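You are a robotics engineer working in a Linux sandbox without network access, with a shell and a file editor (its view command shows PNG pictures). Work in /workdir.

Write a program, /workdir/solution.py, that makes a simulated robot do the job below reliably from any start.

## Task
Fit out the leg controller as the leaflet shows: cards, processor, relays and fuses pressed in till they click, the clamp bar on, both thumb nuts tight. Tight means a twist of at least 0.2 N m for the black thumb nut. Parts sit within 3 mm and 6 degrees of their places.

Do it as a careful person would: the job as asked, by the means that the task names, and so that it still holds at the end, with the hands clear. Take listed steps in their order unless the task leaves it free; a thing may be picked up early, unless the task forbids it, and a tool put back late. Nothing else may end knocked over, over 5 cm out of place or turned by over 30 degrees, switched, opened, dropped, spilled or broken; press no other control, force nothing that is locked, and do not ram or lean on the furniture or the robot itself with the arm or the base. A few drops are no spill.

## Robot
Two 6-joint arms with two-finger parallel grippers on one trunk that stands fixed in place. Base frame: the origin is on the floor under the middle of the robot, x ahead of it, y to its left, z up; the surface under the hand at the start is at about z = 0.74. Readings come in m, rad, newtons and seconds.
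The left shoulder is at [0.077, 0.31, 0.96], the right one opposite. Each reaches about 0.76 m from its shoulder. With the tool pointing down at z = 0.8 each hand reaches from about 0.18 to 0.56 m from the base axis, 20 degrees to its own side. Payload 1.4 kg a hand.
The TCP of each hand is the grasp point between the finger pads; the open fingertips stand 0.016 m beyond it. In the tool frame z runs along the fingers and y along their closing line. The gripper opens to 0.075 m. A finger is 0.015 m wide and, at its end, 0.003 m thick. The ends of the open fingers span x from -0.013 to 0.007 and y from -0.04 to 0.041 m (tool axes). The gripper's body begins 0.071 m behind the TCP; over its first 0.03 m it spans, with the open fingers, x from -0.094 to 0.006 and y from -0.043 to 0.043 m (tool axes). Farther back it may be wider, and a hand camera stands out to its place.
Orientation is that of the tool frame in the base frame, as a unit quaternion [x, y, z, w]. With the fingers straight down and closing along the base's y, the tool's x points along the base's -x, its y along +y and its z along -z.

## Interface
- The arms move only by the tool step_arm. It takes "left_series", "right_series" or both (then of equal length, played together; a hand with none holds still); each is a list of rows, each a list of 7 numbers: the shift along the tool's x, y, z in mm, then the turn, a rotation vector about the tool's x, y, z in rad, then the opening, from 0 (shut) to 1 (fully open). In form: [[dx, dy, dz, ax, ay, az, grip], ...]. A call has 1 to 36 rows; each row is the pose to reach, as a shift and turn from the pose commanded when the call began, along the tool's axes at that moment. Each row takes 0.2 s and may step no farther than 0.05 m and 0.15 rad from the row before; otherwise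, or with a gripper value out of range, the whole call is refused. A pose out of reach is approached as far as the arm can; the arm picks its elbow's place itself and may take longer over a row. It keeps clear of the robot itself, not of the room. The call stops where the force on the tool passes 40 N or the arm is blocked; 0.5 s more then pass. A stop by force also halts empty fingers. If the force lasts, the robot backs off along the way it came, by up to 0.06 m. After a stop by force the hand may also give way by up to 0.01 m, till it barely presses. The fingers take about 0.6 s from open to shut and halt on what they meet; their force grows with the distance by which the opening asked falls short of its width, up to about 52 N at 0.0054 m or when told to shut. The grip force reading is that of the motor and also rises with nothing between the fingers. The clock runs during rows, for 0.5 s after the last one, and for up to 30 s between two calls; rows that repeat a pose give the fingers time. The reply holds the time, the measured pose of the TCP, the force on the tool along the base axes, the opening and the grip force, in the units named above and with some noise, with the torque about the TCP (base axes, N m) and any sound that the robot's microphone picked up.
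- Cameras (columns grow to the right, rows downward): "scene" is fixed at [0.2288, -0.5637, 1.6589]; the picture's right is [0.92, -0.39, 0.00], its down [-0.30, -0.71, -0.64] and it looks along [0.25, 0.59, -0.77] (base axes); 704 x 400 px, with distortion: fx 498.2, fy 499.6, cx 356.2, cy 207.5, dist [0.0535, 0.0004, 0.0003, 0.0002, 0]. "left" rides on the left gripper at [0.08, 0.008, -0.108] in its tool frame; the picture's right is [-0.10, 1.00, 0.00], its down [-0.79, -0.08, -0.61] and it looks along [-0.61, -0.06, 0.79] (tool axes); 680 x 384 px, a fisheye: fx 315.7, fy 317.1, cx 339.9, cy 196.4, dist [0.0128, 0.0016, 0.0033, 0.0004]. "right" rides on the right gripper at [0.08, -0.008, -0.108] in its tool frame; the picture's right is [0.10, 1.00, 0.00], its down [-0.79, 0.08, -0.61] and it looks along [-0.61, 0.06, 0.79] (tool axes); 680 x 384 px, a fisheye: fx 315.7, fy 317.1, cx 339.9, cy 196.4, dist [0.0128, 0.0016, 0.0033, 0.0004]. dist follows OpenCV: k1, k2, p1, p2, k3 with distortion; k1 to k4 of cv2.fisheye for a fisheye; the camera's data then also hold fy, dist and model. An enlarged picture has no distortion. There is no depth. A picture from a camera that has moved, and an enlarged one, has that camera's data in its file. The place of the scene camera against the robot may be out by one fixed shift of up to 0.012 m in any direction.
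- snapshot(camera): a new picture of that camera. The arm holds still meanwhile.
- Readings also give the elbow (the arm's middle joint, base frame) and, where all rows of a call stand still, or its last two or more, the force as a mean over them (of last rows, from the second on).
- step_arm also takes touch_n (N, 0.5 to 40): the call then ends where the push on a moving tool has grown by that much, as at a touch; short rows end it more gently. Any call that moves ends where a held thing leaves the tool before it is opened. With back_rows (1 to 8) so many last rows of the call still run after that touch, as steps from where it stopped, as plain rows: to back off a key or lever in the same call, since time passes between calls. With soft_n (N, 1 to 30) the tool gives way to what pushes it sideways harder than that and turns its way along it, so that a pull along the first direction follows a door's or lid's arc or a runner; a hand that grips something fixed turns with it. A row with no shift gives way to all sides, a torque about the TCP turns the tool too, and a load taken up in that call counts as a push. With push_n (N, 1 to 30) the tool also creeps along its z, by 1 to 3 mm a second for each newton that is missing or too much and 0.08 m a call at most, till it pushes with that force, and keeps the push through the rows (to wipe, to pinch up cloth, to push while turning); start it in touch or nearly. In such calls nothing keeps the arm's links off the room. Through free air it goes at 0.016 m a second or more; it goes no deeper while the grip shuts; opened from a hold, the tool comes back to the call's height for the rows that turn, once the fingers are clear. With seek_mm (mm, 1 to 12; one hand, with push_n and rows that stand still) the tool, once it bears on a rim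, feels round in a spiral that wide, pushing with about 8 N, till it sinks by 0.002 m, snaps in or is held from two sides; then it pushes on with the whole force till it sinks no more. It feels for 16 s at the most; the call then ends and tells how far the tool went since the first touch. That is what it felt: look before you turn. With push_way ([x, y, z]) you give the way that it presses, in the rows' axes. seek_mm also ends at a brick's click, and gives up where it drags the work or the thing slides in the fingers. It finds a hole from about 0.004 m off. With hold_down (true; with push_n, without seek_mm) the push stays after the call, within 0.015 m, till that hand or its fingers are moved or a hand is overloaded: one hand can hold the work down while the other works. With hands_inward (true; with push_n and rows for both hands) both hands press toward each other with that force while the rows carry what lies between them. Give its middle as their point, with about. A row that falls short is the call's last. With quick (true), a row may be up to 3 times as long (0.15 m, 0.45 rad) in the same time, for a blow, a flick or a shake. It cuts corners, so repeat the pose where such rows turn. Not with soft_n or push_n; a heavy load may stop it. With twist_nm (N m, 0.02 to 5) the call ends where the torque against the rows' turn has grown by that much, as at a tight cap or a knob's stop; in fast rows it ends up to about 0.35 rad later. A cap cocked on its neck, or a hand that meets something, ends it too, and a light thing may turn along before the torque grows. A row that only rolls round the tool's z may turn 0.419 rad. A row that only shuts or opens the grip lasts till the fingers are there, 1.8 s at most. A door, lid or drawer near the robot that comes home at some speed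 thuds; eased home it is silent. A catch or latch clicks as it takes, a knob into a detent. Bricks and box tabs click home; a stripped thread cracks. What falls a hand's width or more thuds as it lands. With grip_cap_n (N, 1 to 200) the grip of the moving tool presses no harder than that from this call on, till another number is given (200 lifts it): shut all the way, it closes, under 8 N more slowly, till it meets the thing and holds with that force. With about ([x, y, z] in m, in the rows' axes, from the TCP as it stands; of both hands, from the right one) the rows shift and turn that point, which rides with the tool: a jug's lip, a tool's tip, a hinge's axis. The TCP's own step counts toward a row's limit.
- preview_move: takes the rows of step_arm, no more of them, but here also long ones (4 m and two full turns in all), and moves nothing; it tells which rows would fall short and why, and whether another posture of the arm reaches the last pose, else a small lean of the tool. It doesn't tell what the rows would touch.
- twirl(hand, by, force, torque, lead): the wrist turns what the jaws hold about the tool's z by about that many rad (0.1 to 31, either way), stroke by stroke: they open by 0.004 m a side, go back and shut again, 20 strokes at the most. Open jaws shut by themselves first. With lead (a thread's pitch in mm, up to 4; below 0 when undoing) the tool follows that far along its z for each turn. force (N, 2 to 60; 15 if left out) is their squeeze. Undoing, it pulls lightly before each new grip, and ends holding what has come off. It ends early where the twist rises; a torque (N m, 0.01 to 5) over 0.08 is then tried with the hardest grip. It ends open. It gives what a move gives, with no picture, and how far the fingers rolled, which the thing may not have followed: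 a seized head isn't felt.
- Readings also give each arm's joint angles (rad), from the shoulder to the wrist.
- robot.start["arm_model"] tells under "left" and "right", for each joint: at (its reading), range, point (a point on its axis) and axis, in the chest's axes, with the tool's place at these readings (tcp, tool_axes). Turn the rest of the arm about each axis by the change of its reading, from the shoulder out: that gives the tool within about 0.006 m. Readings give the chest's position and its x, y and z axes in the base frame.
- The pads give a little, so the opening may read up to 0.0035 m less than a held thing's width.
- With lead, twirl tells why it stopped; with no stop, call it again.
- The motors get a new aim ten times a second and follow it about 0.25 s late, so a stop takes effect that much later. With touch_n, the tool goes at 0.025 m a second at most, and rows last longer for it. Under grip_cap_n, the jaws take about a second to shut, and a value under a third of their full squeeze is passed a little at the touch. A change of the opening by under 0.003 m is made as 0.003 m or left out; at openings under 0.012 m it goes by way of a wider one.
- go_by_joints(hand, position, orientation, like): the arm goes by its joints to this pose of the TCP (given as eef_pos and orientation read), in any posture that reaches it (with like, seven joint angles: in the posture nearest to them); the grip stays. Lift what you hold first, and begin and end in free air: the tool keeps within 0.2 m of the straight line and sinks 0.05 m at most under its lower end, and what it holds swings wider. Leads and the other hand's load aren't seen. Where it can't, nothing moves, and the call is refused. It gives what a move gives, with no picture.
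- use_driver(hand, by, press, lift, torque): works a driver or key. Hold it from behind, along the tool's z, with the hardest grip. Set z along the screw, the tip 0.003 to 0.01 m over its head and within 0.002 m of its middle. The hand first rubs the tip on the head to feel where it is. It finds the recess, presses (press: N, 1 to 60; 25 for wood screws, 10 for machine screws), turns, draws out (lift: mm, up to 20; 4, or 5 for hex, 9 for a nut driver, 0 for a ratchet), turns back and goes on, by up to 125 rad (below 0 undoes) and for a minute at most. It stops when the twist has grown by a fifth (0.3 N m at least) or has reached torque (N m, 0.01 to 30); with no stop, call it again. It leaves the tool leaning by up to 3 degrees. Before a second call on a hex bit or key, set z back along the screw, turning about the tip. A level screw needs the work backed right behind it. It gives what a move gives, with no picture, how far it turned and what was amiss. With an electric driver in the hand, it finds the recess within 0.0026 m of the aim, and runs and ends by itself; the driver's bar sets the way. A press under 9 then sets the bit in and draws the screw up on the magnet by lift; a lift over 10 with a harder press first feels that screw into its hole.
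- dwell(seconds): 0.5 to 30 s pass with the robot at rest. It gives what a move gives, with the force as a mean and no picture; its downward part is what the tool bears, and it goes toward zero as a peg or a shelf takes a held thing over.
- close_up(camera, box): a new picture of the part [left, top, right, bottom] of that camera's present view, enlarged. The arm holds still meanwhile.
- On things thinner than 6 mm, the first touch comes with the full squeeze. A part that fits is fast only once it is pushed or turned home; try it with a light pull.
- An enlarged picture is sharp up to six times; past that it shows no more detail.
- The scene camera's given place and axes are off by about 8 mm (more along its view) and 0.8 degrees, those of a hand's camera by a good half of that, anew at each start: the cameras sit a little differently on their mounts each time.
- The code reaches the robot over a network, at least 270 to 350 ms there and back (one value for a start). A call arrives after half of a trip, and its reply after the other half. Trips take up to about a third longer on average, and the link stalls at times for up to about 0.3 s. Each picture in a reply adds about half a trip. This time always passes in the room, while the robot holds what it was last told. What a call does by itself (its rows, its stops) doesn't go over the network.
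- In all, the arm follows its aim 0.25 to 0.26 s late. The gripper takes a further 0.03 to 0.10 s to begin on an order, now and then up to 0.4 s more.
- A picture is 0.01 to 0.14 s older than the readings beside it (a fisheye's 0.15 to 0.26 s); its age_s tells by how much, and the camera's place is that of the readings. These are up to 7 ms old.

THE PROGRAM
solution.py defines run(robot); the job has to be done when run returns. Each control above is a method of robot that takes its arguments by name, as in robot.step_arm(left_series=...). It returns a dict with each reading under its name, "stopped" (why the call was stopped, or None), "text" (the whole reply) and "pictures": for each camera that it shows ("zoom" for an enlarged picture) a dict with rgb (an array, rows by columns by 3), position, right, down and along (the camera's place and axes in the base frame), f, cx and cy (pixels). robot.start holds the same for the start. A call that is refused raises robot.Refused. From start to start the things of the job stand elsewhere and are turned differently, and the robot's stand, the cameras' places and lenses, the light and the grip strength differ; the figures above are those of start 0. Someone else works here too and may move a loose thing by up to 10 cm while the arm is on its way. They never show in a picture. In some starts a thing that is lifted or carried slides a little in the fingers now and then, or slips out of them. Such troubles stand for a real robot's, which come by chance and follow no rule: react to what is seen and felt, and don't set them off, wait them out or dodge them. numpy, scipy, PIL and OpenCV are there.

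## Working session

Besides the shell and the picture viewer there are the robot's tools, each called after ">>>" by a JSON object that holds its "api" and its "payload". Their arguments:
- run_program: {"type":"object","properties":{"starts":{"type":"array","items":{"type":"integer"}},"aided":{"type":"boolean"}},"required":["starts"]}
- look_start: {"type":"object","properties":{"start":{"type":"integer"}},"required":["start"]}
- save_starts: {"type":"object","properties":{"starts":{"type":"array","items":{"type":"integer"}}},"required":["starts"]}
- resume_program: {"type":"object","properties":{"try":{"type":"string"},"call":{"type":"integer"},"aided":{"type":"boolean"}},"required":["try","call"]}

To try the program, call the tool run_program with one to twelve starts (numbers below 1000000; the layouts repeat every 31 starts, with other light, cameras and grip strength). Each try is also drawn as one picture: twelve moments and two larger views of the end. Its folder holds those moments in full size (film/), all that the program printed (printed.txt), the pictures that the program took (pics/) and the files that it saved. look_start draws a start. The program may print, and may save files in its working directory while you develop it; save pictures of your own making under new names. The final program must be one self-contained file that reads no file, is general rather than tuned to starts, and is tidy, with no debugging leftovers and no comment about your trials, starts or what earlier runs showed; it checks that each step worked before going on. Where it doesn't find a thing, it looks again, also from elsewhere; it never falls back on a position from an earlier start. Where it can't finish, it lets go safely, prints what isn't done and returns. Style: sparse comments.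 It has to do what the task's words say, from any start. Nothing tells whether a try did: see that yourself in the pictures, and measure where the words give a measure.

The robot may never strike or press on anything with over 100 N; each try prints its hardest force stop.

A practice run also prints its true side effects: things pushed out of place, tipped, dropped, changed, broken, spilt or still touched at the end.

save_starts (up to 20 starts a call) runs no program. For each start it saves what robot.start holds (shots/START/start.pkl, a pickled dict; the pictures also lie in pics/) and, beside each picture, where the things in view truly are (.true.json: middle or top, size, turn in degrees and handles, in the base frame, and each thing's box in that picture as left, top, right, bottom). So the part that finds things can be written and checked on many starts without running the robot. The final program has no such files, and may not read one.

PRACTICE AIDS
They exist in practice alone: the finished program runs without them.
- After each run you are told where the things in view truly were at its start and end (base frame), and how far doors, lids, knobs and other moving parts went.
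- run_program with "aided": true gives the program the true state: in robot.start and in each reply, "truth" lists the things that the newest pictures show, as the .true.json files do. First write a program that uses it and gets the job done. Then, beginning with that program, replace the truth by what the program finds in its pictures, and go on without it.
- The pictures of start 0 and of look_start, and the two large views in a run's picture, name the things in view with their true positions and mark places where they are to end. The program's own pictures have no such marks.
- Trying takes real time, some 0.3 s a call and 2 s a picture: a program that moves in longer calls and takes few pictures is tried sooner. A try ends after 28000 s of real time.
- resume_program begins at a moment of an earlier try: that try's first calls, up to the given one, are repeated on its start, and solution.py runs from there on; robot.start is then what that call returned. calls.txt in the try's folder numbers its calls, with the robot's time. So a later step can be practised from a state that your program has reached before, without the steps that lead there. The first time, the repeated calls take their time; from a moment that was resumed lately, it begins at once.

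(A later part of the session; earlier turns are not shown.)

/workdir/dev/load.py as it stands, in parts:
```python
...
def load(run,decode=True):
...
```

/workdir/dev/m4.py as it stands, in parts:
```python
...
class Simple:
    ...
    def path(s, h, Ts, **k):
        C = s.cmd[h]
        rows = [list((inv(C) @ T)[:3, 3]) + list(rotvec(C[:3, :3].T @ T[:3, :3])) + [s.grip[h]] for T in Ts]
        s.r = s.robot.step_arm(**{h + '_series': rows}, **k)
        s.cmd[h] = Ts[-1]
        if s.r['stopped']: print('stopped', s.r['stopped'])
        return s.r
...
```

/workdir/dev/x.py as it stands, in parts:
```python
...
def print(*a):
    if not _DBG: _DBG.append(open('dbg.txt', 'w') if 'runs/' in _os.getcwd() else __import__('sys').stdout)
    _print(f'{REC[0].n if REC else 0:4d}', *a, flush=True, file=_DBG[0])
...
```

```bash
cd /workdir; grep -v -e holder -e cand -e ' sight ' -e ' way ' -e anchored -e ' hold ' -e 'changed by as much' -e landed runs/031_start14/dbg.txt | cut -c1-150 | awk '$1>150' | head -150
```

```text
 154     offset [0. 0.1 3.7]r[5. -3.5 -0.9]
 155       ! None snap
 155     press 12 [0.1 -1.3 -4.2]r[-0.5 0. -0.6] [-1.54 -0.88 10.54] 0.28
 160   seated 0.52 [0.  1. -0.4]r[-0.3 -0.2 -0.1]
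 160 time 232 35
 166     inspect motor card 0.6 0.2 [511.7 215.2 754.3]r[-4.5 -95.  -4.1] 1 [ 0.5  0.4 -1.1]
 166   plan motor card 9.7 ('left', '[18.8 0. 24.5]r[-0. -90. -0.]', np.float64(30.2), '[485.7 217.7 770.9]r[8.3 174.7 -0.3]')
 176     shut 29.1 30.2
 179   bring left inf 8.0 ('[3.9 -9.4 43.8]r[-90.7 90.7 52.4]', '[480.4 89. 880.1]r[-17.2 -91.5 13.3]')
 191     shut 8.7 10.2
 196   bring right 2.9 2.9 False
 198     offset [-6.4 -1.3 25.9]r[-0.9 1.1 0. ]
 201     offset [-1.9 -2.2 16.5]r[-0.3 0.4 -0.2]
 206     offset [0.6 -1.7 2.7]r[-1.6 -0.  0.8]
 207       ! None snap
 207     press 12 [-1.4 -2. -6.7]r[-0.9 0.4 -0.3] [-2.78 -0.53 10.64] 0.28
 212   seated 0.53 [-0.1 0.9 0.4]r[1.4 -0.  0. ]
 212 time 299 39
 217     inspect processor 0.61 0.54 [516.1 -96.9 756.3]r[-22.3  5.3 25. ] 1 [-0.6 -1.   1.9]
 217   plan processor 1.7 ('left', '[-4.2 4. 23.4]r[0. 150.  0.]', np.float64(26.0), '[510.7 -86.2 777.2]r[-41.1 149.6 -20.8]')
 229     shut 24.8 26.0
 232   bring left 0.4 0.4 False
 234     offset [0.2 -5.3 32.6]r[-0.6 0.1 -0.7]
 238     offset [-1.3 2.1 16. ]r[0.2 0.2 -0. ]
 245     offset [0.1 -0.  2.6]r[-0.7 -0.6 -0.7]
 246     press 12 [-0.7 0.1 -0.3]r[-0.4 0.4 -0.4] [ 1.05 -0.41 11.77] 0.21
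 247       ! None snap
 247     press 15 [-1.6 0.6 -3.1]r[-0.2 0.7 -0.1] [-0.52  0.02 14.91] 0.26
 252   seated 0.47 [-0. -0.1 0.2]r[0.1 -0.3 0.2]
 252 time 355 46
 258     inspect relay 0.64 0.68 [562.3 -202.  761.9]r[113.7 -24.2 113.8] 1 [ 0.7 -0.9  0.8]
 258   plan relay 5.2 ('right', '[19.  0.  1.2]r[109.6  -0. -142.8]', np.float64(28.0), '[563.4 -202.5 780.9]r[34.8 161.5 -5. ]')
 270     shut 27.0 28.0
 273   bring right inf 4.3 ('[-11.8  0.  26.9]r[0. 150.  0.]', '[337.3 -16.8 855. ]r[-53.3 -3.5 -64.2]')
 286     shut 30.1 28.0
 291   bring left 1.7 1.7 False
 293     offset [0.9 1.9 36.8]r[0.1 -0.2 -0.2]
 296     offset [-0.7 0.1 20.3]r[0.1 0.2 0. ]
 303     offset [0.3 -0.6 3.6]r[2.3 -0.7 0.8]
 304     press 12 [-2.2 -3.4 -1.4]r[0.3 0. 0. ] [ 1.47 -1.   11.07] 0.23
 305       ! None snap
 305     press 15 [-3.7 -2.7 -3.9]r[-0.1 0.9 -0. ] [-1.83  1.3  14.23] 0.27
 310   seated 0.68 [-0.1 -0.2 -0.1]r[-0.2 2.3 0.1]
 310 time 436 51
 316     inspect relay 0.57 0.7 [392.4 -215.1 755.7]r[-92.1  8.1 -7.2] 2 [-1.  -0.2  4.2]
 316   plan relay 5.3 ('right', '[0. -7.5 4.7]r[-46.7 -46.7 -80.9]', np.float64(22.0), '[393.3 -210.1 763. ]r[-121.8 -102.6 -29.6]')
 326     shut 21.1 22.0
 329   bring right inf 5.0 ('[6.8 0. 27.8]r[166.3  0. -68.9]', '[471.2 103.5 880.1]r[-89.5 -92.9 -58.1]')
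 343     shut 27.0 28.0
 348   bring left 1.4 1.4 False
 350     offset [2.8 -0.5 33.7]r[-0.2 -0.3 -0.2]
 353     offset [-0.1 0.9 19.5]r[0.1 2.5 -0.2]
 359     offset [3.8 0.6 1.6]r[-1. -8.8 -0.5]
 363     offset [-4. -5.1 39.7]r[-1.9 7.6 0.7]
 373     offset [3.7 0.3 0.9]r[-0.7 -8. -0.4]
 377     offset [16.8 -6.8 7.1]r[-0.3 -3.8 0.1]
 383     offset [5.8 -1.  1.8]r[1.7 7.7 -0.7]
 387     offset [-3.9 3.1 37. ]r[-0.2 4.1 0.7]
 396     offset [-22.7 -31.2 -20.6]r[5.6 -0.7 3.8]
 397 TROUBLE Awkward the relay does not find its slots
 416     inspect relay 0.46 0.72 [347.3 230.9 750.4]r[47.4 -79.7 47.7] 2 [-1.2  0.3 -3.1]
 416   plan relay 5.2 ('left', '[17.  0. 29.5]r[166.3  0. -68.9]', np.float64(28.0), '[333.3 205.3 767.9]r[-128.2 -75.8 -51.8]')
 426 TROUBLE Trouble the fingers did not get round the relay
 434     inspect relay 0.46 0.68 [346.5 231.5 750.5]r[89.1 53.1 -90.6] 0 [-0.8  0.6  0.1]
 434   plan relay 5.7 ('left', '[-10.  0.  0.5]r[127.3  0. 127.3]', np.float64(28.0), '[346.4 231.2 760.6]r[91.3 -154.2  0.1]')
 445     shut 27.0 28.0
 448   bring left inf 5.5 ('[10.3 0. 31.3]r[166.3  0. -68.9]', '[328.8 95.3 855. ]r[ 0.9  41.3 -101.1]')
 461     shut 26.7 28.0
 466   bring right inf 9.3 ('[0. -5.5 2.8]r[-35.2 -35.2 -84.9]', '[306.5 -95.9 853.2]r[101.9 -56.2 81.4]')
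 479     shut 21.1 22.0
 484   bring left inf 5.1 ('[6.8 0. 27.8]r[166.3  0. -68.9]', '[306.5 -95.9 853.2]r[101.9 -56.2 81.4]')
 497     shut 27.3 28.0
 502   bring right 2.4 2.4 False
 504     offset [2. -0.6 34. ]r[-0.3 0.4 0.4]
 507     offset [2.1 -0. 21.1]r[0.3 -0.2 0.3]
 511       ! stopped in row 2 (right hand): it sank and bears again, or is held from two sides; the commanded pose is now the measured one None
 512     offset [-19.9 -7.3 -17.9]r[-0.9 4.6 -1.1]
 516     offset [1.  0.3 22.3]r[-0.  0.3 0.1]
 524     offset [-19.9 -8.7 -20.7]r[-3.3 3.2 -1.1]
 529     offset [2.5 0.3 21.9]r[-0.2 0.  0.1]
 533       ! stopped in row 2 (right hand): it sank and bears again, or is held from two sides; the commanded pose is now the measured one None
 534     offset [-22. -10.9 -12.8]r[-1.6 6.2 -0.5]
 540     offset [3.5 1.3 19.9]r[1.4 -5.9 0.2]
 547     offset [-19.6 27.1 -21.1]r[-5.1 -0.5 -4. ]
 548 TROUBLE Awkward the relay does not find its slots
 565     inspect relay 0.67 0.68 [345.5 -390.4 750.9]r[89.2 51.7 -91.9] 1 [-0.7 -0.4 -0.7]
 565   plan relay 4.8 ('right', '[-17.  0.  29.5]r[0. 135.  0.]', np.float64(28.0), '[331. -415.5 768.7]r[-129.9 -74.9 -51.5]')
 577     shut 26.7 28.0
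 580   bring right 3.6 3.6 False
 582     offset [-0.7 -1.4 36.1]r[0.2 0.1 -0.3]
 586     offset [-0.2 -0.9 19.2]r[-0.2 0.2 0.1]
 592     offset [29.1 13.2 -20.3]r[3. -7.1 -1.2]
 599     offset [-3.8 -0.3 20.7]r[-0.3 10. -0.5]
 605     offset [16.3 20.3 12.9]r[5.7 -23.2  2.8]
 611     offset [-11.3  0.1 11. ]r[1.8 15.2 0.3]
 617     offset [16.2 -2.3 -6.7]r[7.1 -2.2 -3.3]
 622     offset [-3.3 1.6 22.5]r[0.2 1.7 0.3]
 629     offset [20.7 -32.6 -21.7]r[4.7 0.7 -4.3]
 630 TROUBLE Awkward the relay does not find its slots
 650     inspect relay 0.71 0.66 [339.7 -414.5 752.6]r[-69.1 -68.9 -68. ] 1 [-0.3 -0.4 -1.4]
 650   plan relay 5.3 ('right', '[17.  0. 29.5]r[166.3  0. -68.9]', np.float64(28.0), '[339.6 -385.  769.6]r[101.7 -99.6 41. ]')
 659 TROUBLE Trouble the fingers did not get round the relay
 668     inspect relay 0.77 0.69 [338.8 -414.  752.6]r[-68.9 69.2 70.9] 1 [-1.   0.5  0.1]
 668   plan relay 5.8 ('right', '[-6.4 0. -1.6]r[109.6  0. 142.8]', np.float64(28.0), '[338.9 -415.7 759. ]r[-117.8 -119.1 -15.1]')
 679     shut 27.0 28.0
 682   bring right inf 5.8 ('[10.3 0. 31.3]r[166.3  0. -68.9]', '[483.5 17.3 898. ]r[-52.1 -12.9 86.6]')
 695     shut 26.7 28.0
 700   bring left 1.5 1.5 False
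 702     offset [-9.  1.1 50.9]r[-1.  1.3 -0.7]
 708     offset [0.8 0.2 19.3]r[0.1 3.2 -0.3]
 713       ! stopped in row 2 (left hand): the force on the tool passed its limit at 40 N (the readings are from after the stop); the commanded pose i
 714     offset [-21.4  6.5 -22.2]r[1.5 4.6 0.5]
 719     offset [3.1 -2.9 21.3]r[-0.8 -4.9 -0.1]
 723       ! stopped in row 2 (left hand): it sank and bears again, or is held from two sides; the commanded pose is now the measured one None
 724     offset [-20.8  9.5 -12.2]r[2. 6.7 0.8]
 729     offset [3.6 -0.9 19.8]r[-0.5 -9.6 -0.4]
 735     offset [-20.5 -5. -12.2]r[3.4 0.2 2.9]
 740     offset [1.4 2.7 20.9]r[0.6 2.1 -0.2]
 747     offset [-19.7 -18.8 -23.1]r[5.5 -0.3 3.7]
 748 TROUBLE Awkward the relay does not find its slots
 767     inspect relay 0.47 0.66 [346.5 232.5 750.5]r[90.7 51.9 -91.8] 1 [-0.5  0.1 -2.6]
 767   plan relay 5.8 ('left', '[-11.2  0.  8.6]r[155.9  0.  90. ]', np.float64(28.0), '[342.2 225.2 761.8]r[-75.6 133.3 20.3]')
 778     shut 27.0 28.0
 781   bring left inf 5.5 ('[10.3 0. 31.3]r[166.3  0. -68.9]', '[406.2 90.3 855.1]r[29.4 -14.1 -95.5]')
 793     shut 27.0 28.0
 798   bring right 2.2 2.2 False
 800     offset [-1.6 -8.3 40.1]r[-0.7 0.7 0.3]
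 805     offset [-1.7 0.8 23. ]r[-0.2 0.1 -0.2]
 810       ! stopped in row 2 (right hand): it sank and bears again, or is held from two sides; the commanded pose is now the measured one None
 811     offset [-21.1 -8.6 -13.3]r[-1.6 6.2 -0.7]
 816     offset [1.5 -0.1 21.6]r[-0. -0.1 0.2]
 820       ! stopped in row 2 (right hand): it sank and bears again, or is held from two sides; the commanded pose is now the measured one None
 821     offset [-18.5 -5.9 -8.6]r[-2.1 5.2 -1.2]
 825     offset [-0.7 0.7 22.5]r[-0.  0.4 -0.1]
 832     offset [-25.  -9.1 -21.9]r[-1.6 5.5 -1. ]
 838     offset [0.9 1.3 20.6]r[-0.2 0.  0.2]
 843       ! stopped in row 2 (right hand): it sank and bears again, or is held from two sides; the commanded pose is now the measured one None
 844     offset [-28.9 -3.7 -0.5]r[-0.1 23.5 -1. ]
 845 TROUBLE Awkward the relay does not find its slots
 849 TROUBLE Trouble there is no place to lay the relay
 852   bring right inf 9.7 ('[-11.2  0.  8.6]r[155.9  0.  90. ]', '[455.5 68.1 854.9]r[29.6  17. -104.7]')
 854   bring right inf 9.7 ('[-11.2  0.  8.6]r[155.9  0.  90. ]', '[492.9 100.1 855.2]r[15.4  1.2 -92.4]')
 856   bring right 3.6 3.6 False
 858     offset [0.8 -2.1 37.1]r[-0.8 2.  0.5]
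 862     offset [1.7 -0.3 16.2]r[0.5 -7.6 0.2]
 868     offset [-10.6 -20.8 -0.7]r[-5.9 4.8 3.9]
 873     offset [-3.1 1.1 24.4]r[-0.5 7.5 -0.1]
 879     offset [-20.5 -11.2 -20.4]r[-2.8 3.6 -1.6]
 884     offset [1.2 2.3 19.8]r[-0.1 -7.9 -0.4]
 890     offset [-17.6 34.5 -21.8]r[-4.4 -1.3 -4.4]
```

```bash
cd /workdir; export OMP_NUM_THREADS=1 OPENBLAS_NUM_THREADS=1; awk '$1>=348 && $1<=396' runs/031_start14/dbg.txt | cut -c1-150; python3 - <<'E'
import sys; sys.path.insert(0,'/workdir')
from dev.load import *
L=[e for e in load('031_start14',False) if e[1]!='note']
for n in (350,353,359,363,373,377,383,387,396,507,512,516,524):
    print(n,[(t['name'][:9],t['centre'],t['yaw'],t['tilt']) for t in L[n][3].get('truth',[]) if ('relay' in t['name'] and 'board' not in t['name']) or 'chassis' in t['name']])
E
python3 -m dev.hv 031_start14:353 031_start14:359 031_start14:363 031_start14:377 031_start14:507 031_start14:512
```

```text
 348     hold 0.62 [-0.6 0.1 -0.4]r[0.3 0.6 -0.5] 27.0 0.2
 348   bring left 1.4 1.4 False
 348       way [74. 36.  9. 18. -3.]
 350     hold 0.56 [0.3 0.1 0.1]r[0. -0.6 -0.1] 27.0 0.1
 350     offset [2.8 -0.5 33.7]r[-0.2 -0.3 -0.2]
 353     hold 0.5 [-0.4 0.1 -0.4]r[0.1 2.5 -0.1] 27.0 0.4
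 353     offset [-0.1 0.9 19.5]r[0.1 2.5 -0.2]
 356     landed [-0.6 0.3 11.9]r[0. -0.1 0.1] [0. 0.]
 358       ! stopped in row 2 (left hand): the force on the tool changed by as much as was asked; the commanded pose now lies on the row's line, as fa
 359     hold 0.64 [4.5 0. -0.9]r[0.2 -9.6 -0.3] 27.0 1.9
 359     offset [3.8 0.6 1.6]r[-1. -8.8 -0.5]
 363     hold 0.58 [-3.4 -0.  2.1]r[-0.3 7.3 0.2] 27.0 2.4
 363     offset [-4. -5.1 39.7]r[-1.9 7.6 0.7]
 370     landed [-1.4 -0.3 11.6]r[0.2 0. 0.1] [-0.58  0.16]
 372       ! stopped in row 2 (left hand): the force on the tool changed by as much as was asked; the commanded pose now lies on the row's line, as fa
 373     hold 0.59 [3.9 -0.1 -1.3]r[0.1 -8.2 -0. ] 27.0 2.1
 373     offset [3.7 0.3 0.9]r[-0.7 -8. -0.4]
 377     hold 0.29 [6. -1.  0.2]r[-0. -0.8 -0.5] 27.0 0.9
 377     offset [16.8 -6.8 7.1]r[-0.3 -3.8 0.1]
 380     landed [14.9 -7.8 5.2]r[-1.6 -3.5 0.3] [-0.54 -0.3 ]
 382       ! stopped in row 2 (left hand): the force on the tool changed by as much as was asked; the commanded pose now lies on the row's line, as fa
 383     hold 0.0 [0. 0. 0.]r[-0. 0. -0.] 27.0 0.0
 383     offset [5.8 -1.  1.8]r[1.7 7.7 -0.7]
 387     hold 0.58 [-5.1 0.7 2.5]r[-0.9 0.6 0.7] 27.0 3.2
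 387     offset [-3.9 3.1 37. ]r[-0.2 4.1 0.7]
 393     landed [-2.9 0.5 11.7]r[0.3 -0.  0.1] [-1.73  0.7 ]
 395       ! stopped in row 2 (left hand): the force on the tool changed by as much as was asked; the commanded pose now lies on the row's line, as fa
 396     hold 0.25 [-0.4 -0.1 -0.3]r[-0.1 -1. -0. ] 27.0 0.3
 396     offset [-22.7 -31.2 -20.6]r[5.6 -0.7 3.8]
350 [('leg contr', [0.518, 0.067, 0.785], 0.0, 0), ('blue powe', [0.58, 0.028, 0.781], -1.0, 0), ('blue powe', [0.615, 0.028, 0.815], -1.0, 0)]
353 [('leg contr', [0.518, 0.067, 0.785], 0.0, 0), ('blue powe', [0.58, 0.028, 0.781], -1.0, 0), ('blue powe', [0.617, 0.027, 0.801], -1.0, 0)]
359 [('leg contr', [0.518, 0.067, 0.785], 0.0, 0), ('blue powe', [0.58, 0.028, 0.781], -1.0, 0), ('blue powe', [0.618, 0.027, 0.784], -1.0, 2)]
363 [('leg contr', [0.517, 0.067, 0.785], 0.0, 0), ('blue powe', [0.579, 0.029, 0.781], 0.0, 0), ('blue powe', [0.62, 0.034, 0.821], 0.0, 7)]
373 [('leg contr', [0.518, 0.067, 0.785], 0.0, 0), ('blue powe', [0.579, 0.029, 0.781], 0.0, 0), ('blue powe', [0.618, 0.028, 0.783], 0.0, 1)]
377 [('leg contr', [0.51, 0.072, 0.786], 0.0, 0), ('blue powe', [0.572, 0.034, 0.782], 0.0, 1), ('blue powe', [0.609, 0.035, 0.786], 0.0, 4)]
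383 [('leg contr', [0.51, 0.072, 0.785], 0.0, 0), ('blue powe', [0.572, 0.034, 0.781], 0.0, 0), ('blue powe', [0.609, 0.035, 0.785], 0.0, 5)]
387 [('leg contr', [0.505, 0.073, 0.785], 0.0, 0), ('blue powe', [0.567, 0.035, 0.781], 0.0, 0), ('blue powe', [0.62, 0.025, 0.818], 1.0, 1)]
396 [('leg contr', [0.505, 0.073, 0.785], 0.0, 0), ('blue powe', [0.567, 0.035, 0.781], 0.0, 0), ('blue powe', [0.64, 0.061, 0.759], 3.0, 7)]
507 [('leg contr', [0.505, 0.073, 0.785], 0.0, 0), ('blue powe', [0.567, 0.035, 0.781], 0.0, 0), ('blue powe', [0.615, 0.026, 0.801], -180.0, 0)]
512 [('leg contr', [0.505, 0.073, 0.785], 0.0, 0), ('blue powe', [0.567, 0.035, 0.781], 0.0, 0), ('blue powe', [0.636, 0.033, 0.761], 179.0, 4)]
516 [('leg contr', [0.505, 0.073, 0.785], 0.0, 0), ('blue powe', [0.567, 0.035, 0.781], 0.0, 0), ('blue powe', [0.616, 0.025, 0.801], 180.0, 1)]
524 [('leg contr', [0.505, 0.073, 0.785], 0.0, 0), ('blue powe', [0.567, 0.035, 0.781], 0.0, 0), ('blue powe', [0.638, 0.032, 0.759], 178.0, 3)]
```

View /workdir/tmp/a.png

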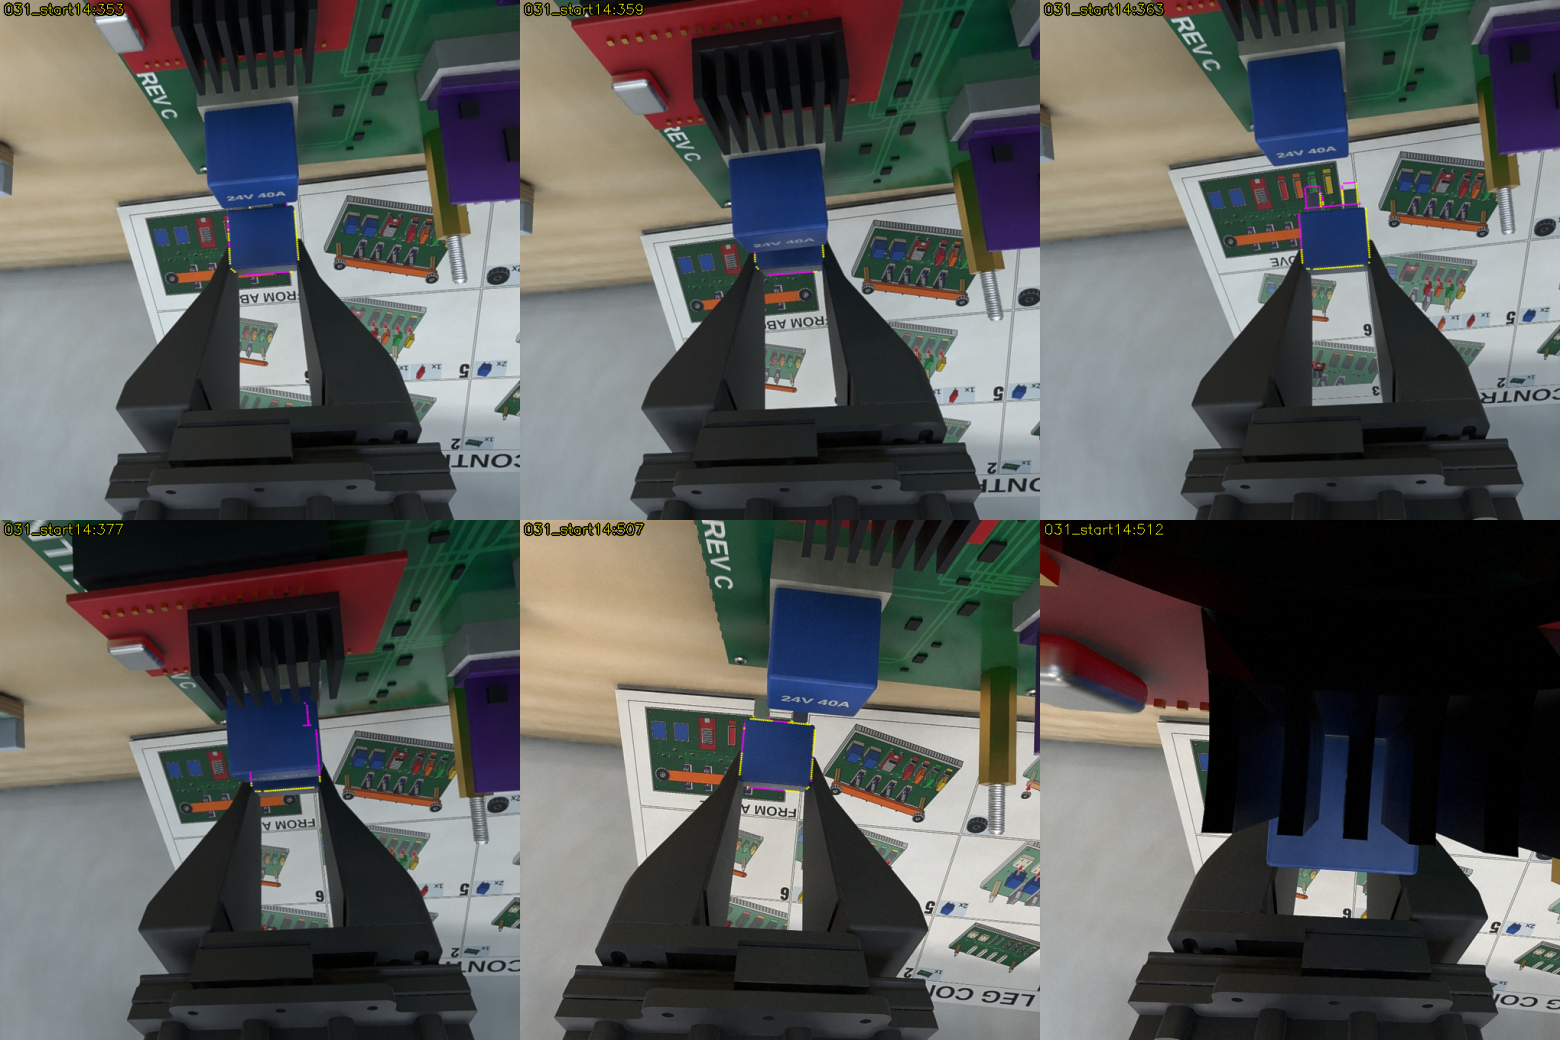

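```bash
cd /workdir; grep -v -e holder -e cand -e ' sight ' -e ' way ' -e anchored -e ' hold ' -e 'changed by as much' -e landed runs/031_start8/dbg.txt | cut -c1-150 | awk '$1>100' | head -125
```

```text
 103     offset [0.1 1.2 22.7]r[0.1 0.2 0. ]
 109     offset [-0.3 0.3 2.6]r[-0.9 0.3 -0.1]
 110       ! None snap
 110     press 12 [1.1 0.4 -2.5]r[-0.7 -0.1 -0.4] [ 0.02  0.08 11.66] 0.13
 115   seated 0.55 [-0.3 0.3 -0.2]r[-0.6 0.1 0. ]
 115 time 172 27
 120     inspect motor card 0.66 0.22 [446.3 407.5 760.1]r[0.1  0.4 -83. ] 0 [ 0.1 -0.3  0.7]
 120   plan motor card 1.0 ('left', '[11.4 0. 26.7]r[178.5  0. -23.5]', np.float64(44.0), '[447.8 396. 786.7]r[-126.6 112.1  17.2]')
 131     shut 42.9 44.0
 134   bring left 1.2 1.2 False
 136     offset [0.4 -6.4 32.4]r[-0.5 -0.5 0.9]
 140     offset [-1.7 0. 22.4]r[-0.  0.3 -0.1]
 147     offset [-0.2 0.4 3.1]r[-0.6 -1.2 -0.3]
 148       ! None snap
 148     press 12 [0.5 0.1 -2.4]r[-0.5 -0. -0.3] [-0.98  1.01 11.27] 0.15
 153   seated 0.45 [-0.1 0.2 -0.2]r[-0.4 0.2 0.2]
 153 time 224 31
 158     inspect motor card 0.41 0.31 [488.2 283.3 757.6]r[96.4 -35.6 127.5] 1 [ 0.  -0.  -0.5]
 158   plan motor card 6.1 ('left', '[20.3 0. 17.3]r[109.6  -0. -142.8]', np.float64(30.2), '[497. 274.1 781. ]r[39.9 144.9  2.9]')
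 169     shut 28.9 30.2
 172   bring left inf 4.8 ('[3.9 5.5 46.1]r[110.4 110.4 -29.6]', '[450. -62.1 855.1]r[55.4 -38.6 110.4]')
 187     shut 8.6 10.2
 192   bring right 1.0 1.0 False
 194     offset [2.5 5.2 29.9]r[0.5 0.1 0.2]
 197     offset [0.7 1.3 16. ]r[0.3 0.2 0.2]
 202     offset [0.2 -0.6 1.7]r[0. -0.7 -0.1]
 203       ! None snap
 203     press 12 [0.5 0.7 -2.1]r[0. -0.3 -0. ] [-2.33 -1.61 11.04] 0.21
 208   seated 0.63 [0.3 0.3 0.1]r[-0.5 -0.1 0.1]
 208 time 292 36
 213     inspect processor 0.53 0.55 [556.9 -154.7 756.5]r[0.2 -0.3 -89.9] 1 [ 0.7  0.3 -2.6]
 213   plan processor 10.1 ('right', '[0.  0.6 22.7]r[-119.3 119.3  15.7]', np.float64(18.0), '[557.4 -154.6 779.2]r[-0.2 164.7 -0.1]')
 225     shut 16.9 18.0
 228   bring right inf 9.7 ('[0. -24.4  3.6]r[-11.8 -11.8 -89.4]', '[507.2 19.8 888. ]r[68.6 74.1 -79.7]')
 242     shut 26.8 28.0
 247   bring left inf 5.1 ('[0. 10.7 20.9]r[100.8 100.8 -41.8]', '[491.4 -98.3 895. ]r[96.3 -47.4 72.2]')
 262     shut 16.9 18.0
 267   bring right 1.3 1.3 False
 269     offset [-2.3 2.4 31.7]r[0.4 0.3 -0.1]
 272     offset [1.2 2. 14.3]r[0.6 -0.1 -0.2]
 279     offset [2.2 -4.2 8.5]r[-6.  2.6 -0.3]
 283     offset [1.7 2. 14.4]r[4.2 -0. -0.7]
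 287       ! stopped in row 2 (right hand): it sank and bears again, or is held from two sides; the commanded pose is now the measured one None
 288     offset [3.3 -5.5 7.1]r[-6.3 -2.4 -0. ]
 292     offset [-4.2 2.2 26.7]r[-0.3 0.4 -0. ]
 299     offset [-7.3 -12.4  5.7]r[-6.3 2.7 -0.5]
 304     offset [1.4 3.1 14. ]r[0.6 -0.1 -0.3]
 311     offset [2.5 -5.  7.1]r[-7.5 3.4 -0.4]
 312 TROUBLE Awkward the processor does not find its slots
 329     inspect processor 0.63 0.57 [341. -401.3 746.4]r[1.1  0.8 150.4] 1 [ 0.9 -1.7 -0.2]
 329   plan processor 2.3 ('right', '[0. 10.7 20.9]r[100.8 100.8 -41.8]', np.float64(18.0), '[336. -410.4 767.4]r[-69.8 120.6 29.2]')
 339     shut 16.9 18.0
 342   bring right 1.4 1.4 False
 344     offset [-0.9 2.3 30. ]r[0.7 0.6 0. ]
 347     offset [-0.4 1.3 15.7]r[0.5 0.2 -0.2]
 352     offset [2.6 -4.7 7.6]r[-8.4 3. -0.1]
 356     offset [1.3 3.7 17.2]r[0.6 -0.4 -0.3]
 361     offset [2.2 -4.5 7.4]r[-6.  3.2 -0.7]
 365     offset [2. -0.5 26. ]r[0.2 0.3 -0. ]
 373     offset [2.2 -4.7 7.1]r[-3.5 -1.6 -0.7]
 378     offset [0.4 3.8 16.6]r[0.9 -0.1 -0.2]
 383     offset [1.9 -4.5 6.6]r[-7.1 1.5 0.6]
 384 TROUBLE Awkward the processor does not find its slots
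 403     inspect processor 0.6 0.55 [340. -400.9 746.7]r[1.1  0.8 149. ] 1 [ 0.9 -2.9 -0.4]
 403   plan processor 3.8 ('right', '[0. 10.7 20.9]r[100.8 100.8 -41.8]', np.float64(18.0), '[334.8 -409.9 767.8]r[-68.3 121.3 28.5]')
 415     shut 16.9 18.0
 418   bring right 1.4 1.4 False
 420     offset [3.  7.2 24.3]r[1.4 -0.3 -0.5]
 423     offset [0.6 0.7 15. ]r[0.5 -0.1 0.1]
 429     offset [2.8 -6.9 8. ]r[-9.5 2.4 0.9]
 433     offset [0.2 2.6 17.3]r[0.5 -0.3 -0.2]
 438     offset [-7.4 -15.  6.5]r[-8.2 3.9 -0.2]
 443     offset [1.5 4.7 16.4]r[0.6 0. 0.1]
 450     offset [2.3 -5.2 6.7]r[-7.1 2.8 0.2]
 454     offset [-0.7 -1.5 33.2]r[-0.8 0.6 -0.1]
 465     offset [2.3 -5.8 7. ]r[-2.9 -1.1 0.3]
 466 TROUBLE Awkward the processor does not find its slots
 474       ! stopped in row 4 (right hand): the held thing left the tool; the commanded pose is now the measured one None
 474 TROUBLE Trouble the right arm was stopped in row 4 (right hand): the held thing left the tool; the commanded pose is now the measured one
 476 TROUBLE Lost the processor has left the fingers
 491     inspect processor 0.57 0.61 [338.3 -391.7 746.1]r[-0.1 1.1 0.1] 1 [-5.3 -0.9 -0.9]
 491   plan processor 2.6 ('right', '[0. 10.7 20.9]r[100.8 100.8 -41.8]', np.float64(18.0), '[338.7 -381.  767. ]r[100.6 101.6 -42.9]')
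 500     shut 16.9 18.0
 503   bring right 1.4 1.4 False
 505     offset [-3.2 6.3 31.9]r[0.5 0.5 -0.5]
 508     offset [-0.5 -0.4 15.6]r[0.1 -0.2 -0.2]
 513     offset [2.1 -5.1 7.8]r[-6.8 3.7 -0.6]
 517     offset [1.2 0.1 17. ]r[0.5 -0.1 -0. ]
 523     offset [2. -4.8 7.2]r[-5.2 2.6 0.3]
 527     offset [0.9 3.3 17.7]r[0.4 -0. -0.2]
 533     offset [1.7 -5.7 8.1]r[-6.4 3.6 1.1]
 537     offset [2.8 0.4 15.5]r[0.5 -0.4 0.5]
 542     offset [-8.6 -15.  6.6]r[-8.7 3.6 -0.3]
 543 TROUBLE Awkward the processor does not find its slots
 561     inspect processor 0.61 0.6 [341.1 -402.2 746.4]r[1.2  0.8 149.5] 1 [ 1.4 -2.3 -0.8]
 561   plan processor 2.3 ('right', '[0. 10.7 20.9]r[100.8 100.8 -41.8]', np.float64(18.0), '[336.1 -411.3 767.5]r[-68.8 121.1 28.8]')
 573     shut 16.9 18.0
 576   bring right 1.3 1.3 False
 578     offset [-0.1 4.5 27.2]r[1.1 0.2 -0.2]
 582     offset [-1.  0.4 15.4]r[0.2 0. -0.4]
 588     offset [2.1 -5.6 6.5]r[-7.6 2.3 0.5]
 592     offset [-0.3 1.6 28.1]r[-0.2 0.1 -0. ]
 600     offset [-7.2 -13.8  6.4]r[-8.2 2.7 -0.1]
 605     offset [1.2 3. 17.3]r[0.4 0.3 0. ]
 611     offset [1.8 -5.4 7.5]r[-9.5 3.8 0.3]
 615     offset [0.2 3.2 18.1]r[0.2 -0.2 -0. ]
 623     offset [-7.9 -14.5  6.4]r[-9. 3. 1.]
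 624 TROUBLE Awkward the processor does not find its slots
 644     inspect processor 0.62 0.6 [340.8 -401.9 746.4]r[1.3  0.7 149.7] 1 [ 1.4 -2.1 -0.5]
 644   plan processor 3.8 ('right', '[0. 10.7 20.9]r[100.8 100.8 -41.8]', np.float64(18.0), '[335.8 -411.  767.4]r[-69. 121.  29.1]')
 653     shut 16.9 18.0
 656   bring right 1.4 1.4 False
 658     offset [1.1 3. 31. ]r[0.7 0.5 -0. ]
 661     offset [1.4 1. 15.2]r[0.4 -0.1 0.1]
 666     offset [0.4 -4.5 7.1]r[-8.7 1.9 0.3]
 670     offset [1.7 3.1 16.4]r[0.4 -0.  0.2]
 676     offset [1.2 -4.6 6.5]r[-7.  3.6 -0.8]
 680     offset [1.7 0.1 29.5]r[-0.2 0.3 -0.1]
 688     offset [-7. -11.8  6.9]r[-8.7 3.2 -0.1]
 692     offset [-0.1 1.8 18.1]r[0.2 0.2 -0.5]
 698     offset [1.5 -5.4 7.1]r[-8.4 3.1 -0.1]
 699 TROUBLE Awkward the processor does not find its slots
 716     inspect processor 0.62 0.57 [341.5 -400.9 746.5]r[1.3  0.7 150.5] 1 [ 1.8 -1.3 -1.1]
 716   plan processor 4.3 ('right', '[0. 25.1 22.6]r[110.4 110.4 -29.6]', np.float64(18.0), '[329.6 -422.6 769.4]r[-77.2 133.  21.1]')
 728     shut 16.9 18.0
```

```bash
cd /workdir; export OMP_NUM_THREADS=1 OPENBLAS_NUM_THREADS=1; awk '$1>=267 && $1<=300' runs/031_start8/dbg.txt | cut -c1-150; python3 - <<'E'
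import sys; sys.path.insert(0,'/workdir')
from dev.load import *
L=[e for e in load('031_start8',False) if e[1]!='note']
for n in (269,272,279,283,288,347,352):
    print(n,[(t['name'][:9],t['centre'],t['yaw'],t['tilt']) for t in L[n][3].get('truth',[]) if ('proc' in t['name'] and 'board' not in t['name']) or 'chassis' in t['name']])
for n in range(273,279):
    k=L[n][2]; print(n,{a:b for a,b in k.items() if 'series' not in a}, [l for l in L[n][3]['text'].split('\n') if l.startswith(('right_eef','right_or','right_mean','the right','stopped','clock'))])
E
python3 -m dev.hv 031_start8:272 031_start8:279 031_start8:352
```

```text
 267     hold 0.4 [0.1 -0.8 -0.1]r[-0.3 -0.1 -0.2] 16.9 0.1
 267   bring right 1.3 1.3 False
 267       way [34.  1. -3.]
 269     hold 0.42 [0.1 -0.2 0. ]r[0.1 -0.2 0.1] 16.9 0.1
 269     offset [-2.3 2.4 31.7]r[0.4 0.3 -0.1]
 272     hold 0.35 [0.2 0.1 0.1]r[0.2 -0.3 0.1] 16.9 0.1
 272     offset [1.2 2. 14.3]r[0.6 -0.1 -0.2]
 276     landed [0.6 -1.5 9.3]r[-0.4 0.  0.2] [0. 0.]
 278       ! stopped in row 2 (right hand): the force on the tool changed by as much as was asked; the commanded pose now lies on the row's line, as f
 279     hold 0.24 [0.1 -0.8 0. ]r[-0.5 -0.4 0.3] 16.9 0.2
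 279     offset [2.2 -4.2 8.5]r[-6.  2.6 -0.3]
 283     hold 0.32 [-0.2 0.8 -1.5]r[3.7 0.2 -0.8] 16.9 1.6
 283     offset [1.7 2. 14.4]r[4.2 -0. -0.7]
 286     landed [0.6 -0.2 8. ]r[-0.6 -0.2 0.4] [-0.18  0.78]
 287       ! stopped in row 2 (right hand): it sank and bears again, or is held from two sides; the commanded pose is now the measured one None
 288     hold 0.25 [0.3 -1.7 1.3]r[-3.4 -0.6 0.6] 16.9 1.5
 288     offset [3.3 -5.5 7.1]r[-6.3 -2.4 -0. ]
 292     hold 0.38 [0.1 0.7 0.4]r[-0.3 0.2 0.2] 16.9 0.3
 292     offset [-4.2 2.2 26.7]r[-0.3 0.4 -0. ]
 296     landed [-1.5 1.8 8.2]r[-0.  0.2 0.1] [-1.56  1.44]
 298       ! stopped in row 2 (right hand): the force on the tool changed by as much as was asked; the commanded pose now lies on the row's line, as f
 299     hold 0.32 [0.1 0.5 0.3]r[-0.3 0.2 0.2] 16.9 0.3
 299     offset [-7.3 -12.4  5.7]r[-6.3 2.7 -0.5]
269 [('leg contr', [0.511, 0.059, 0.785], 160.0, 0), ('red proce', [0.508, 0.097, 0.808], 160.0, 0)]
272 [('leg contr', [0.511, 0.059, 0.785], 160.0, 0), ('red proce', [0.506, 0.099, 0.791], 160.0, 1)]
279 [('leg contr', [0.511, 0.059, 0.785], 160.0, 0), ('red proce', [0.507, 0.101, 0.78], 160.0, 6)]
283 [('leg contr', [0.511, 0.059, 0.785], 160.0, 0), ('red proce', [0.505, 0.101, 0.793], 161.0, 0)]
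288 [('leg contr', [0.511, 0.059, 0.785], 160.0, 0), ('red proce', [0.507, 0.101, 0.78], 160.0, 7)]
347 [('leg contr', [0.511, 0.059, 0.785], 160.0, 0), ('red proce', [0.506, 0.099, 0.791], 160.0, 0)]
352 [('leg contr', [0.511, 0.059, 0.785], 160.0, 0), ('red proce', [0.506, 0.101, 0.78], 160.0, 8)]
273 {} ['clock: 642.5', 'right_eef_pos: [0.5032, 0.1002, 0.805]', 'right_orientation: [-0.544, 0.752, 0.204, 0.312]']
274 {} ['clock: 644.3', 'right_eef_pos: [0.5061, 0.1042, 0.8057]', 'right_orientation: [-0.544, 0.746, 0.208, 0.324]']
275 {} ['clock: 646.2', 'right_eef_pos: [0.5058, 0.1015, 0.8026]', 'right_orientation: [-0.542, 0.748, 0.207, 0.321]']
276 {} ['clock: 647.9', 'right_eef_pos: [0.5067, 0.1, 0.8025]', 'right_orientation: [-0.543, 0.749, 0.205, 0.32]']
277 {'push_n': 10, 'seek_mm': 3, 'push_way': [0.6938611789971049, 0.03943999336632337, 0.7190279210183792]} ['clock: 666.3', 'right_eef_pos: [0.5022, 0.1024, 0.7969]', 'right_orientation: [-0.538, 0.731, 0.211, 0.363]', 'right_mean force: [-3.12, -5.28, 9.04]', 'the right tool went since the first touch: [-0.0019, -0.0013, -0.0021]']
278 {'touch_n': 0.5} ['clock: 667.5', 'right_eef_pos: [0.5037, 0.1017, 0.7984]', 'right_orientation: [-0.535, 0.73, 0.213, 0.368]', "stopped in row 2 (right hand): the force on the tool changed by as much as was asked; the commanded pose now lies on the row's line, as far along as the tool got"]
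```

View /workdir/tmp/a.png

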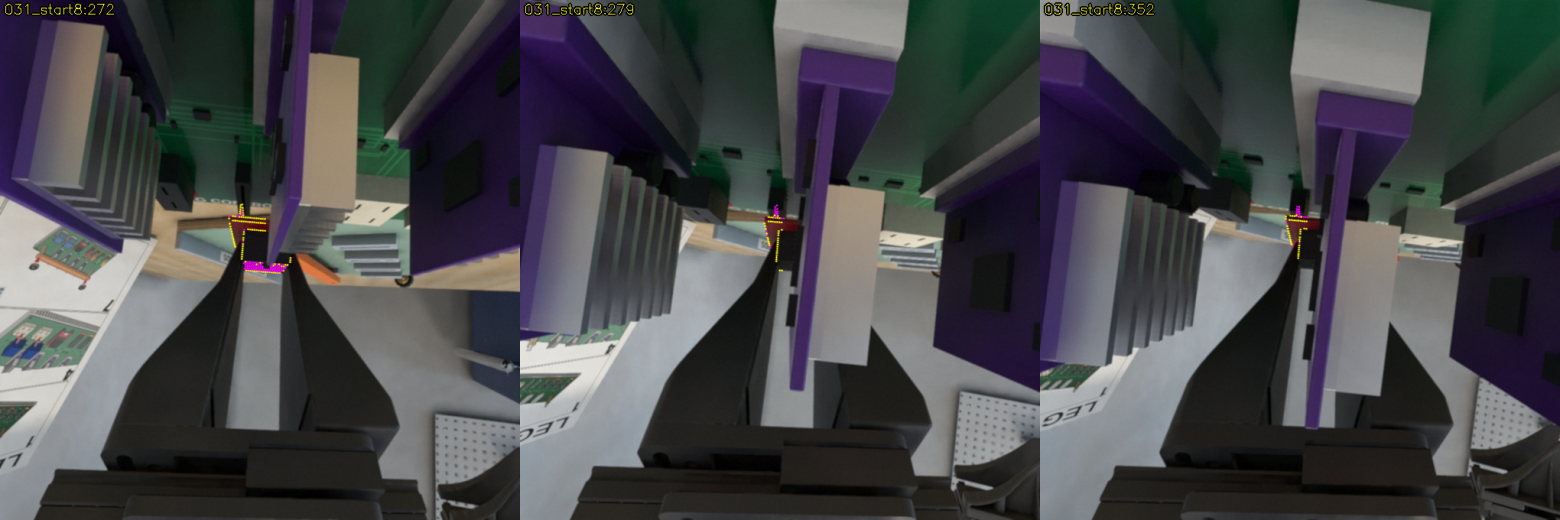

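```bash
cd /workdir; export OMP_NUM_THREADS=1 OPENBLAS_NUM_THREADS=1; cat > dev/tr.py <<'E'
# python3 -m dev.tr RUN a b hand : readings and leads between two calls
from dev.re import *
run,a,b=sys.argv[1],int(sys.argv[2]),int(sys.argv[3]); h=sys.argv[4]
L=[e for e in load(run,False) if e[1]!='note']
for n in range(a,b+1):
    _,name,k,r=L[n]
    if name=='close_up':
        print(n,'pic',[(t['name'],t['centre'],t['yaw'],t['tilt']) for t in r.get('truth',[]) if len(sys.argv)>5 and sys.argv[5] in t['name'] and 'board' not in t['name']]); continue
    rows=k.get(h+'_series')
    print(n,name,len(rows) if rows else '',np.array(rows[-1][:3]).round(1) if rows else '',(np.array(r[h+'_eef_pos'])*1000).round(1),r.get(h+'_mean force',r[h+'_contact_force']),round(r[h+'_finger_gap']*1000,1),{a:b for a,b in k.items() if 'series' not in a and a not in('push_way','like','position','orientation')},(r['stopped'] or '')[:60])
E
python3 -m dev.tr 031_start9 410 419 right 'orange blade'; awk '$1>=410 && $1<=419' runs/031_start9/dbg.txt | cut -c1-150;  python3 -m dev.tr 031_start9 429 437 right 'orange blade'; python3 -m dev.tr 031_start14 418 426 left 'relay'; python3 -m dev.tr 031_start14 652 659 right 'relay'
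```

```text
410 step_arm 32 [22.1 17.3  9.1] [ 479.4 -371.4  795.9] [3.74, -0.92, -0.81] 39.9 {} 
411 pic [('orange blade fuse', [0.48, -0.379, 0.744], -85.0, 88)]
412 step_arm 4 [-4.4 -0.2  9.2] [ 482.5 -374.3  793.6] [0.3, 0.3, 1.2] 39.9 {} 
413 step_arm 8 [-5.  -3.3 14.6] [ 480.1 -379.1  778. ] [-0.3, 0.6, 0.8] 39.9 {} 
414 pic [('orange blade fuse', [0.48, -0.379, 0.744], -85.0, 88)]
415 step_arm 4 [-0.3 -0.2  7.7] [ 478.9 -378.9  768.7] [-2.1, 0.4, 0.1] 39.9 {} 
416 step_arm 4 [-0.5  0.2  7.1] [ 480.4 -379.8  762.5] [-0.5, -0.2, 0.6] 39.9 {} 
417 step_arm 7 [ 0.5 -0.9  8.3] [ 480.7 -379.2  757.5] [2.4, -1.2, 3.1] 39.9 {} 
418 step_arm 4 [ 1.5 -0.6  2.6] [ 480.7 -378.9  757.3] [-2.8, 0.0, 3.6] 39.9 {} 
419 step_arm 3 [ 1.2 -0.7  2.4] [ 480.7 -378.8  757.2] [0.6, -0.5, 4.5] 39.9 {} 
 411     sight 0.89 138 0.97 701 [ 2.1  0.4 -2.1] 0.4
 414     sight 0.88 133 0.98 707 [ 0.2 -0.2 -0.5] 0.6
 419 TROUBLE Trouble the fingers did not get round the orange fuse
429 pic [('orange blade fuse', [0.481, -0.378, 0.744], -86.0, 88)]
430 step_arm 4 [-8.5 -2.7  6.7] [ 483.6 -376.8  789.2] [1.2, -1.0, 0.1] 39.9 {} 
431 step_arm 6 [-7.9 -3.   5.5] [ 479.9 -379.8  779.1] [0.5, -0.9, -0.9] 39.9 {} 
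432 pic [('orange blade fuse', [0.481, -0.378, 0.744], -86.0, 88)]
433 step_arm 4 [-3.4  0.4  5.8] [ 481.2 -380.7  774.8] [-0.2, -0.2, -0.5] 39.9 {} 
434 step_arm 4 [-3.6 -0.5  8.2] [ 481.6 -381.7  767. ] [0.6, -0.6, 0.5] 39.9 {} 
435 step_arm 7 [-1.9 -0.3  8.3] [ 480.6 -380.   761.7] [0.3, -1.9, 1.8] 39.9 {} 
436 step_arm 4 [0.2 0.7 3. ] [ 480.8 -379.8  761.6] [0.4, -2.1, 2.0] 39.9 {} 
437 step_arm 3 [0.3 0.5 2.9] [ 480.9 -379.6  761.3] [-2.8, 0.2, 2.8] 39.9 {} 
418 pic [('blue power relay', [0.567, 0.035, 0.781], 0.0, 0), ('blue power relay', [0.351, 0.225, 0.751], -119.0, 90)]
419 step_arm 3 [-6.6  0.5  5.6] [340.6 204.9 804.5] [-0.8, 2.6, -0.1] 39.1 {} 
420 step_arm 3 [-7.9  1.2  3.6] [341.4 201.6 797. ] [-1.1, 2.0, -0.5] 39.1 {} 
421 step_arm 5 [-7.8  0.   5. ] [339.7 200.  787.7] [-0.8, 4.0, 2.6] 39.1 {} 
422 pic [('blue power relay', [0.567, 0.035, 0.781], 0.0, 0), ('blue power relay', [0.351, 0.225, 0.751], -119.0, 90)]
423 step_arm 4 [-4.1  0.6  4.4] [340.  200.8 782.4] [1.4, -2.6, -3.2] 39.1 {} 
424 step_arm 4 [-4.9  0.   5.7] [339.8 202.4 778.4] [-1.5, -1.5, 0.9] 38.7 {} 
425 step_arm 7 [-6.2  1.   6.2] [339.4 203.4 774.4] [-1.1, -0.4, 4.2] 38.7 {} 
426 step_arm 5 [-3.3  1.3  2.8] [340.1 203.4 773.3] [-4.2, 0.0, 7.7] 38.7 {} 
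652 pic [('blue power relay', [0.567, 0.035, 0.781], 0.0, 0), ('blue power relay', [0.348, -0.406, 0.751], -90.0, 90)]
653 step_arm 3 [-7.2  0.8  5.4] [ 339.9 -383.4  805.4] [-1.7, -2.5, 1.1] 38.7 {} 
654 step_arm 3 [-6.9 -0.2  5.2] [ 341.6 -382.3  797.6] [-1.5, -0.5, 0.4] 38.7 {} 
655 step_arm 5 [-7.7  1.1  5.4] [ 342.3 -382.4  787.5] [-1.3, -2.1, 1.3] 38.7 {} 
656 pic [('blue power relay', [0.567, 0.035, 0.781], 0.0, 0), ('blue power relay', [0.348, -0.406, 0.751], -90.0, 90)]
657 step_arm 4 [-5.   0.8  3.6] [ 342.5 -382.6  783.3] [-0.3, -1.0, 2.1] 38.7 {} 
658 step_arm 4 [-6.4  1.6  4. ] [ 343.1 -382.   785.3] [-3.2, 0.4, 9.6] 38.7 {} 
659 step_arm 6 [-11.1   3.1   7.8] [ 344.9 -379.7  789.4] [-6.4, 2.4, 19.6] 38.1 {} 
```

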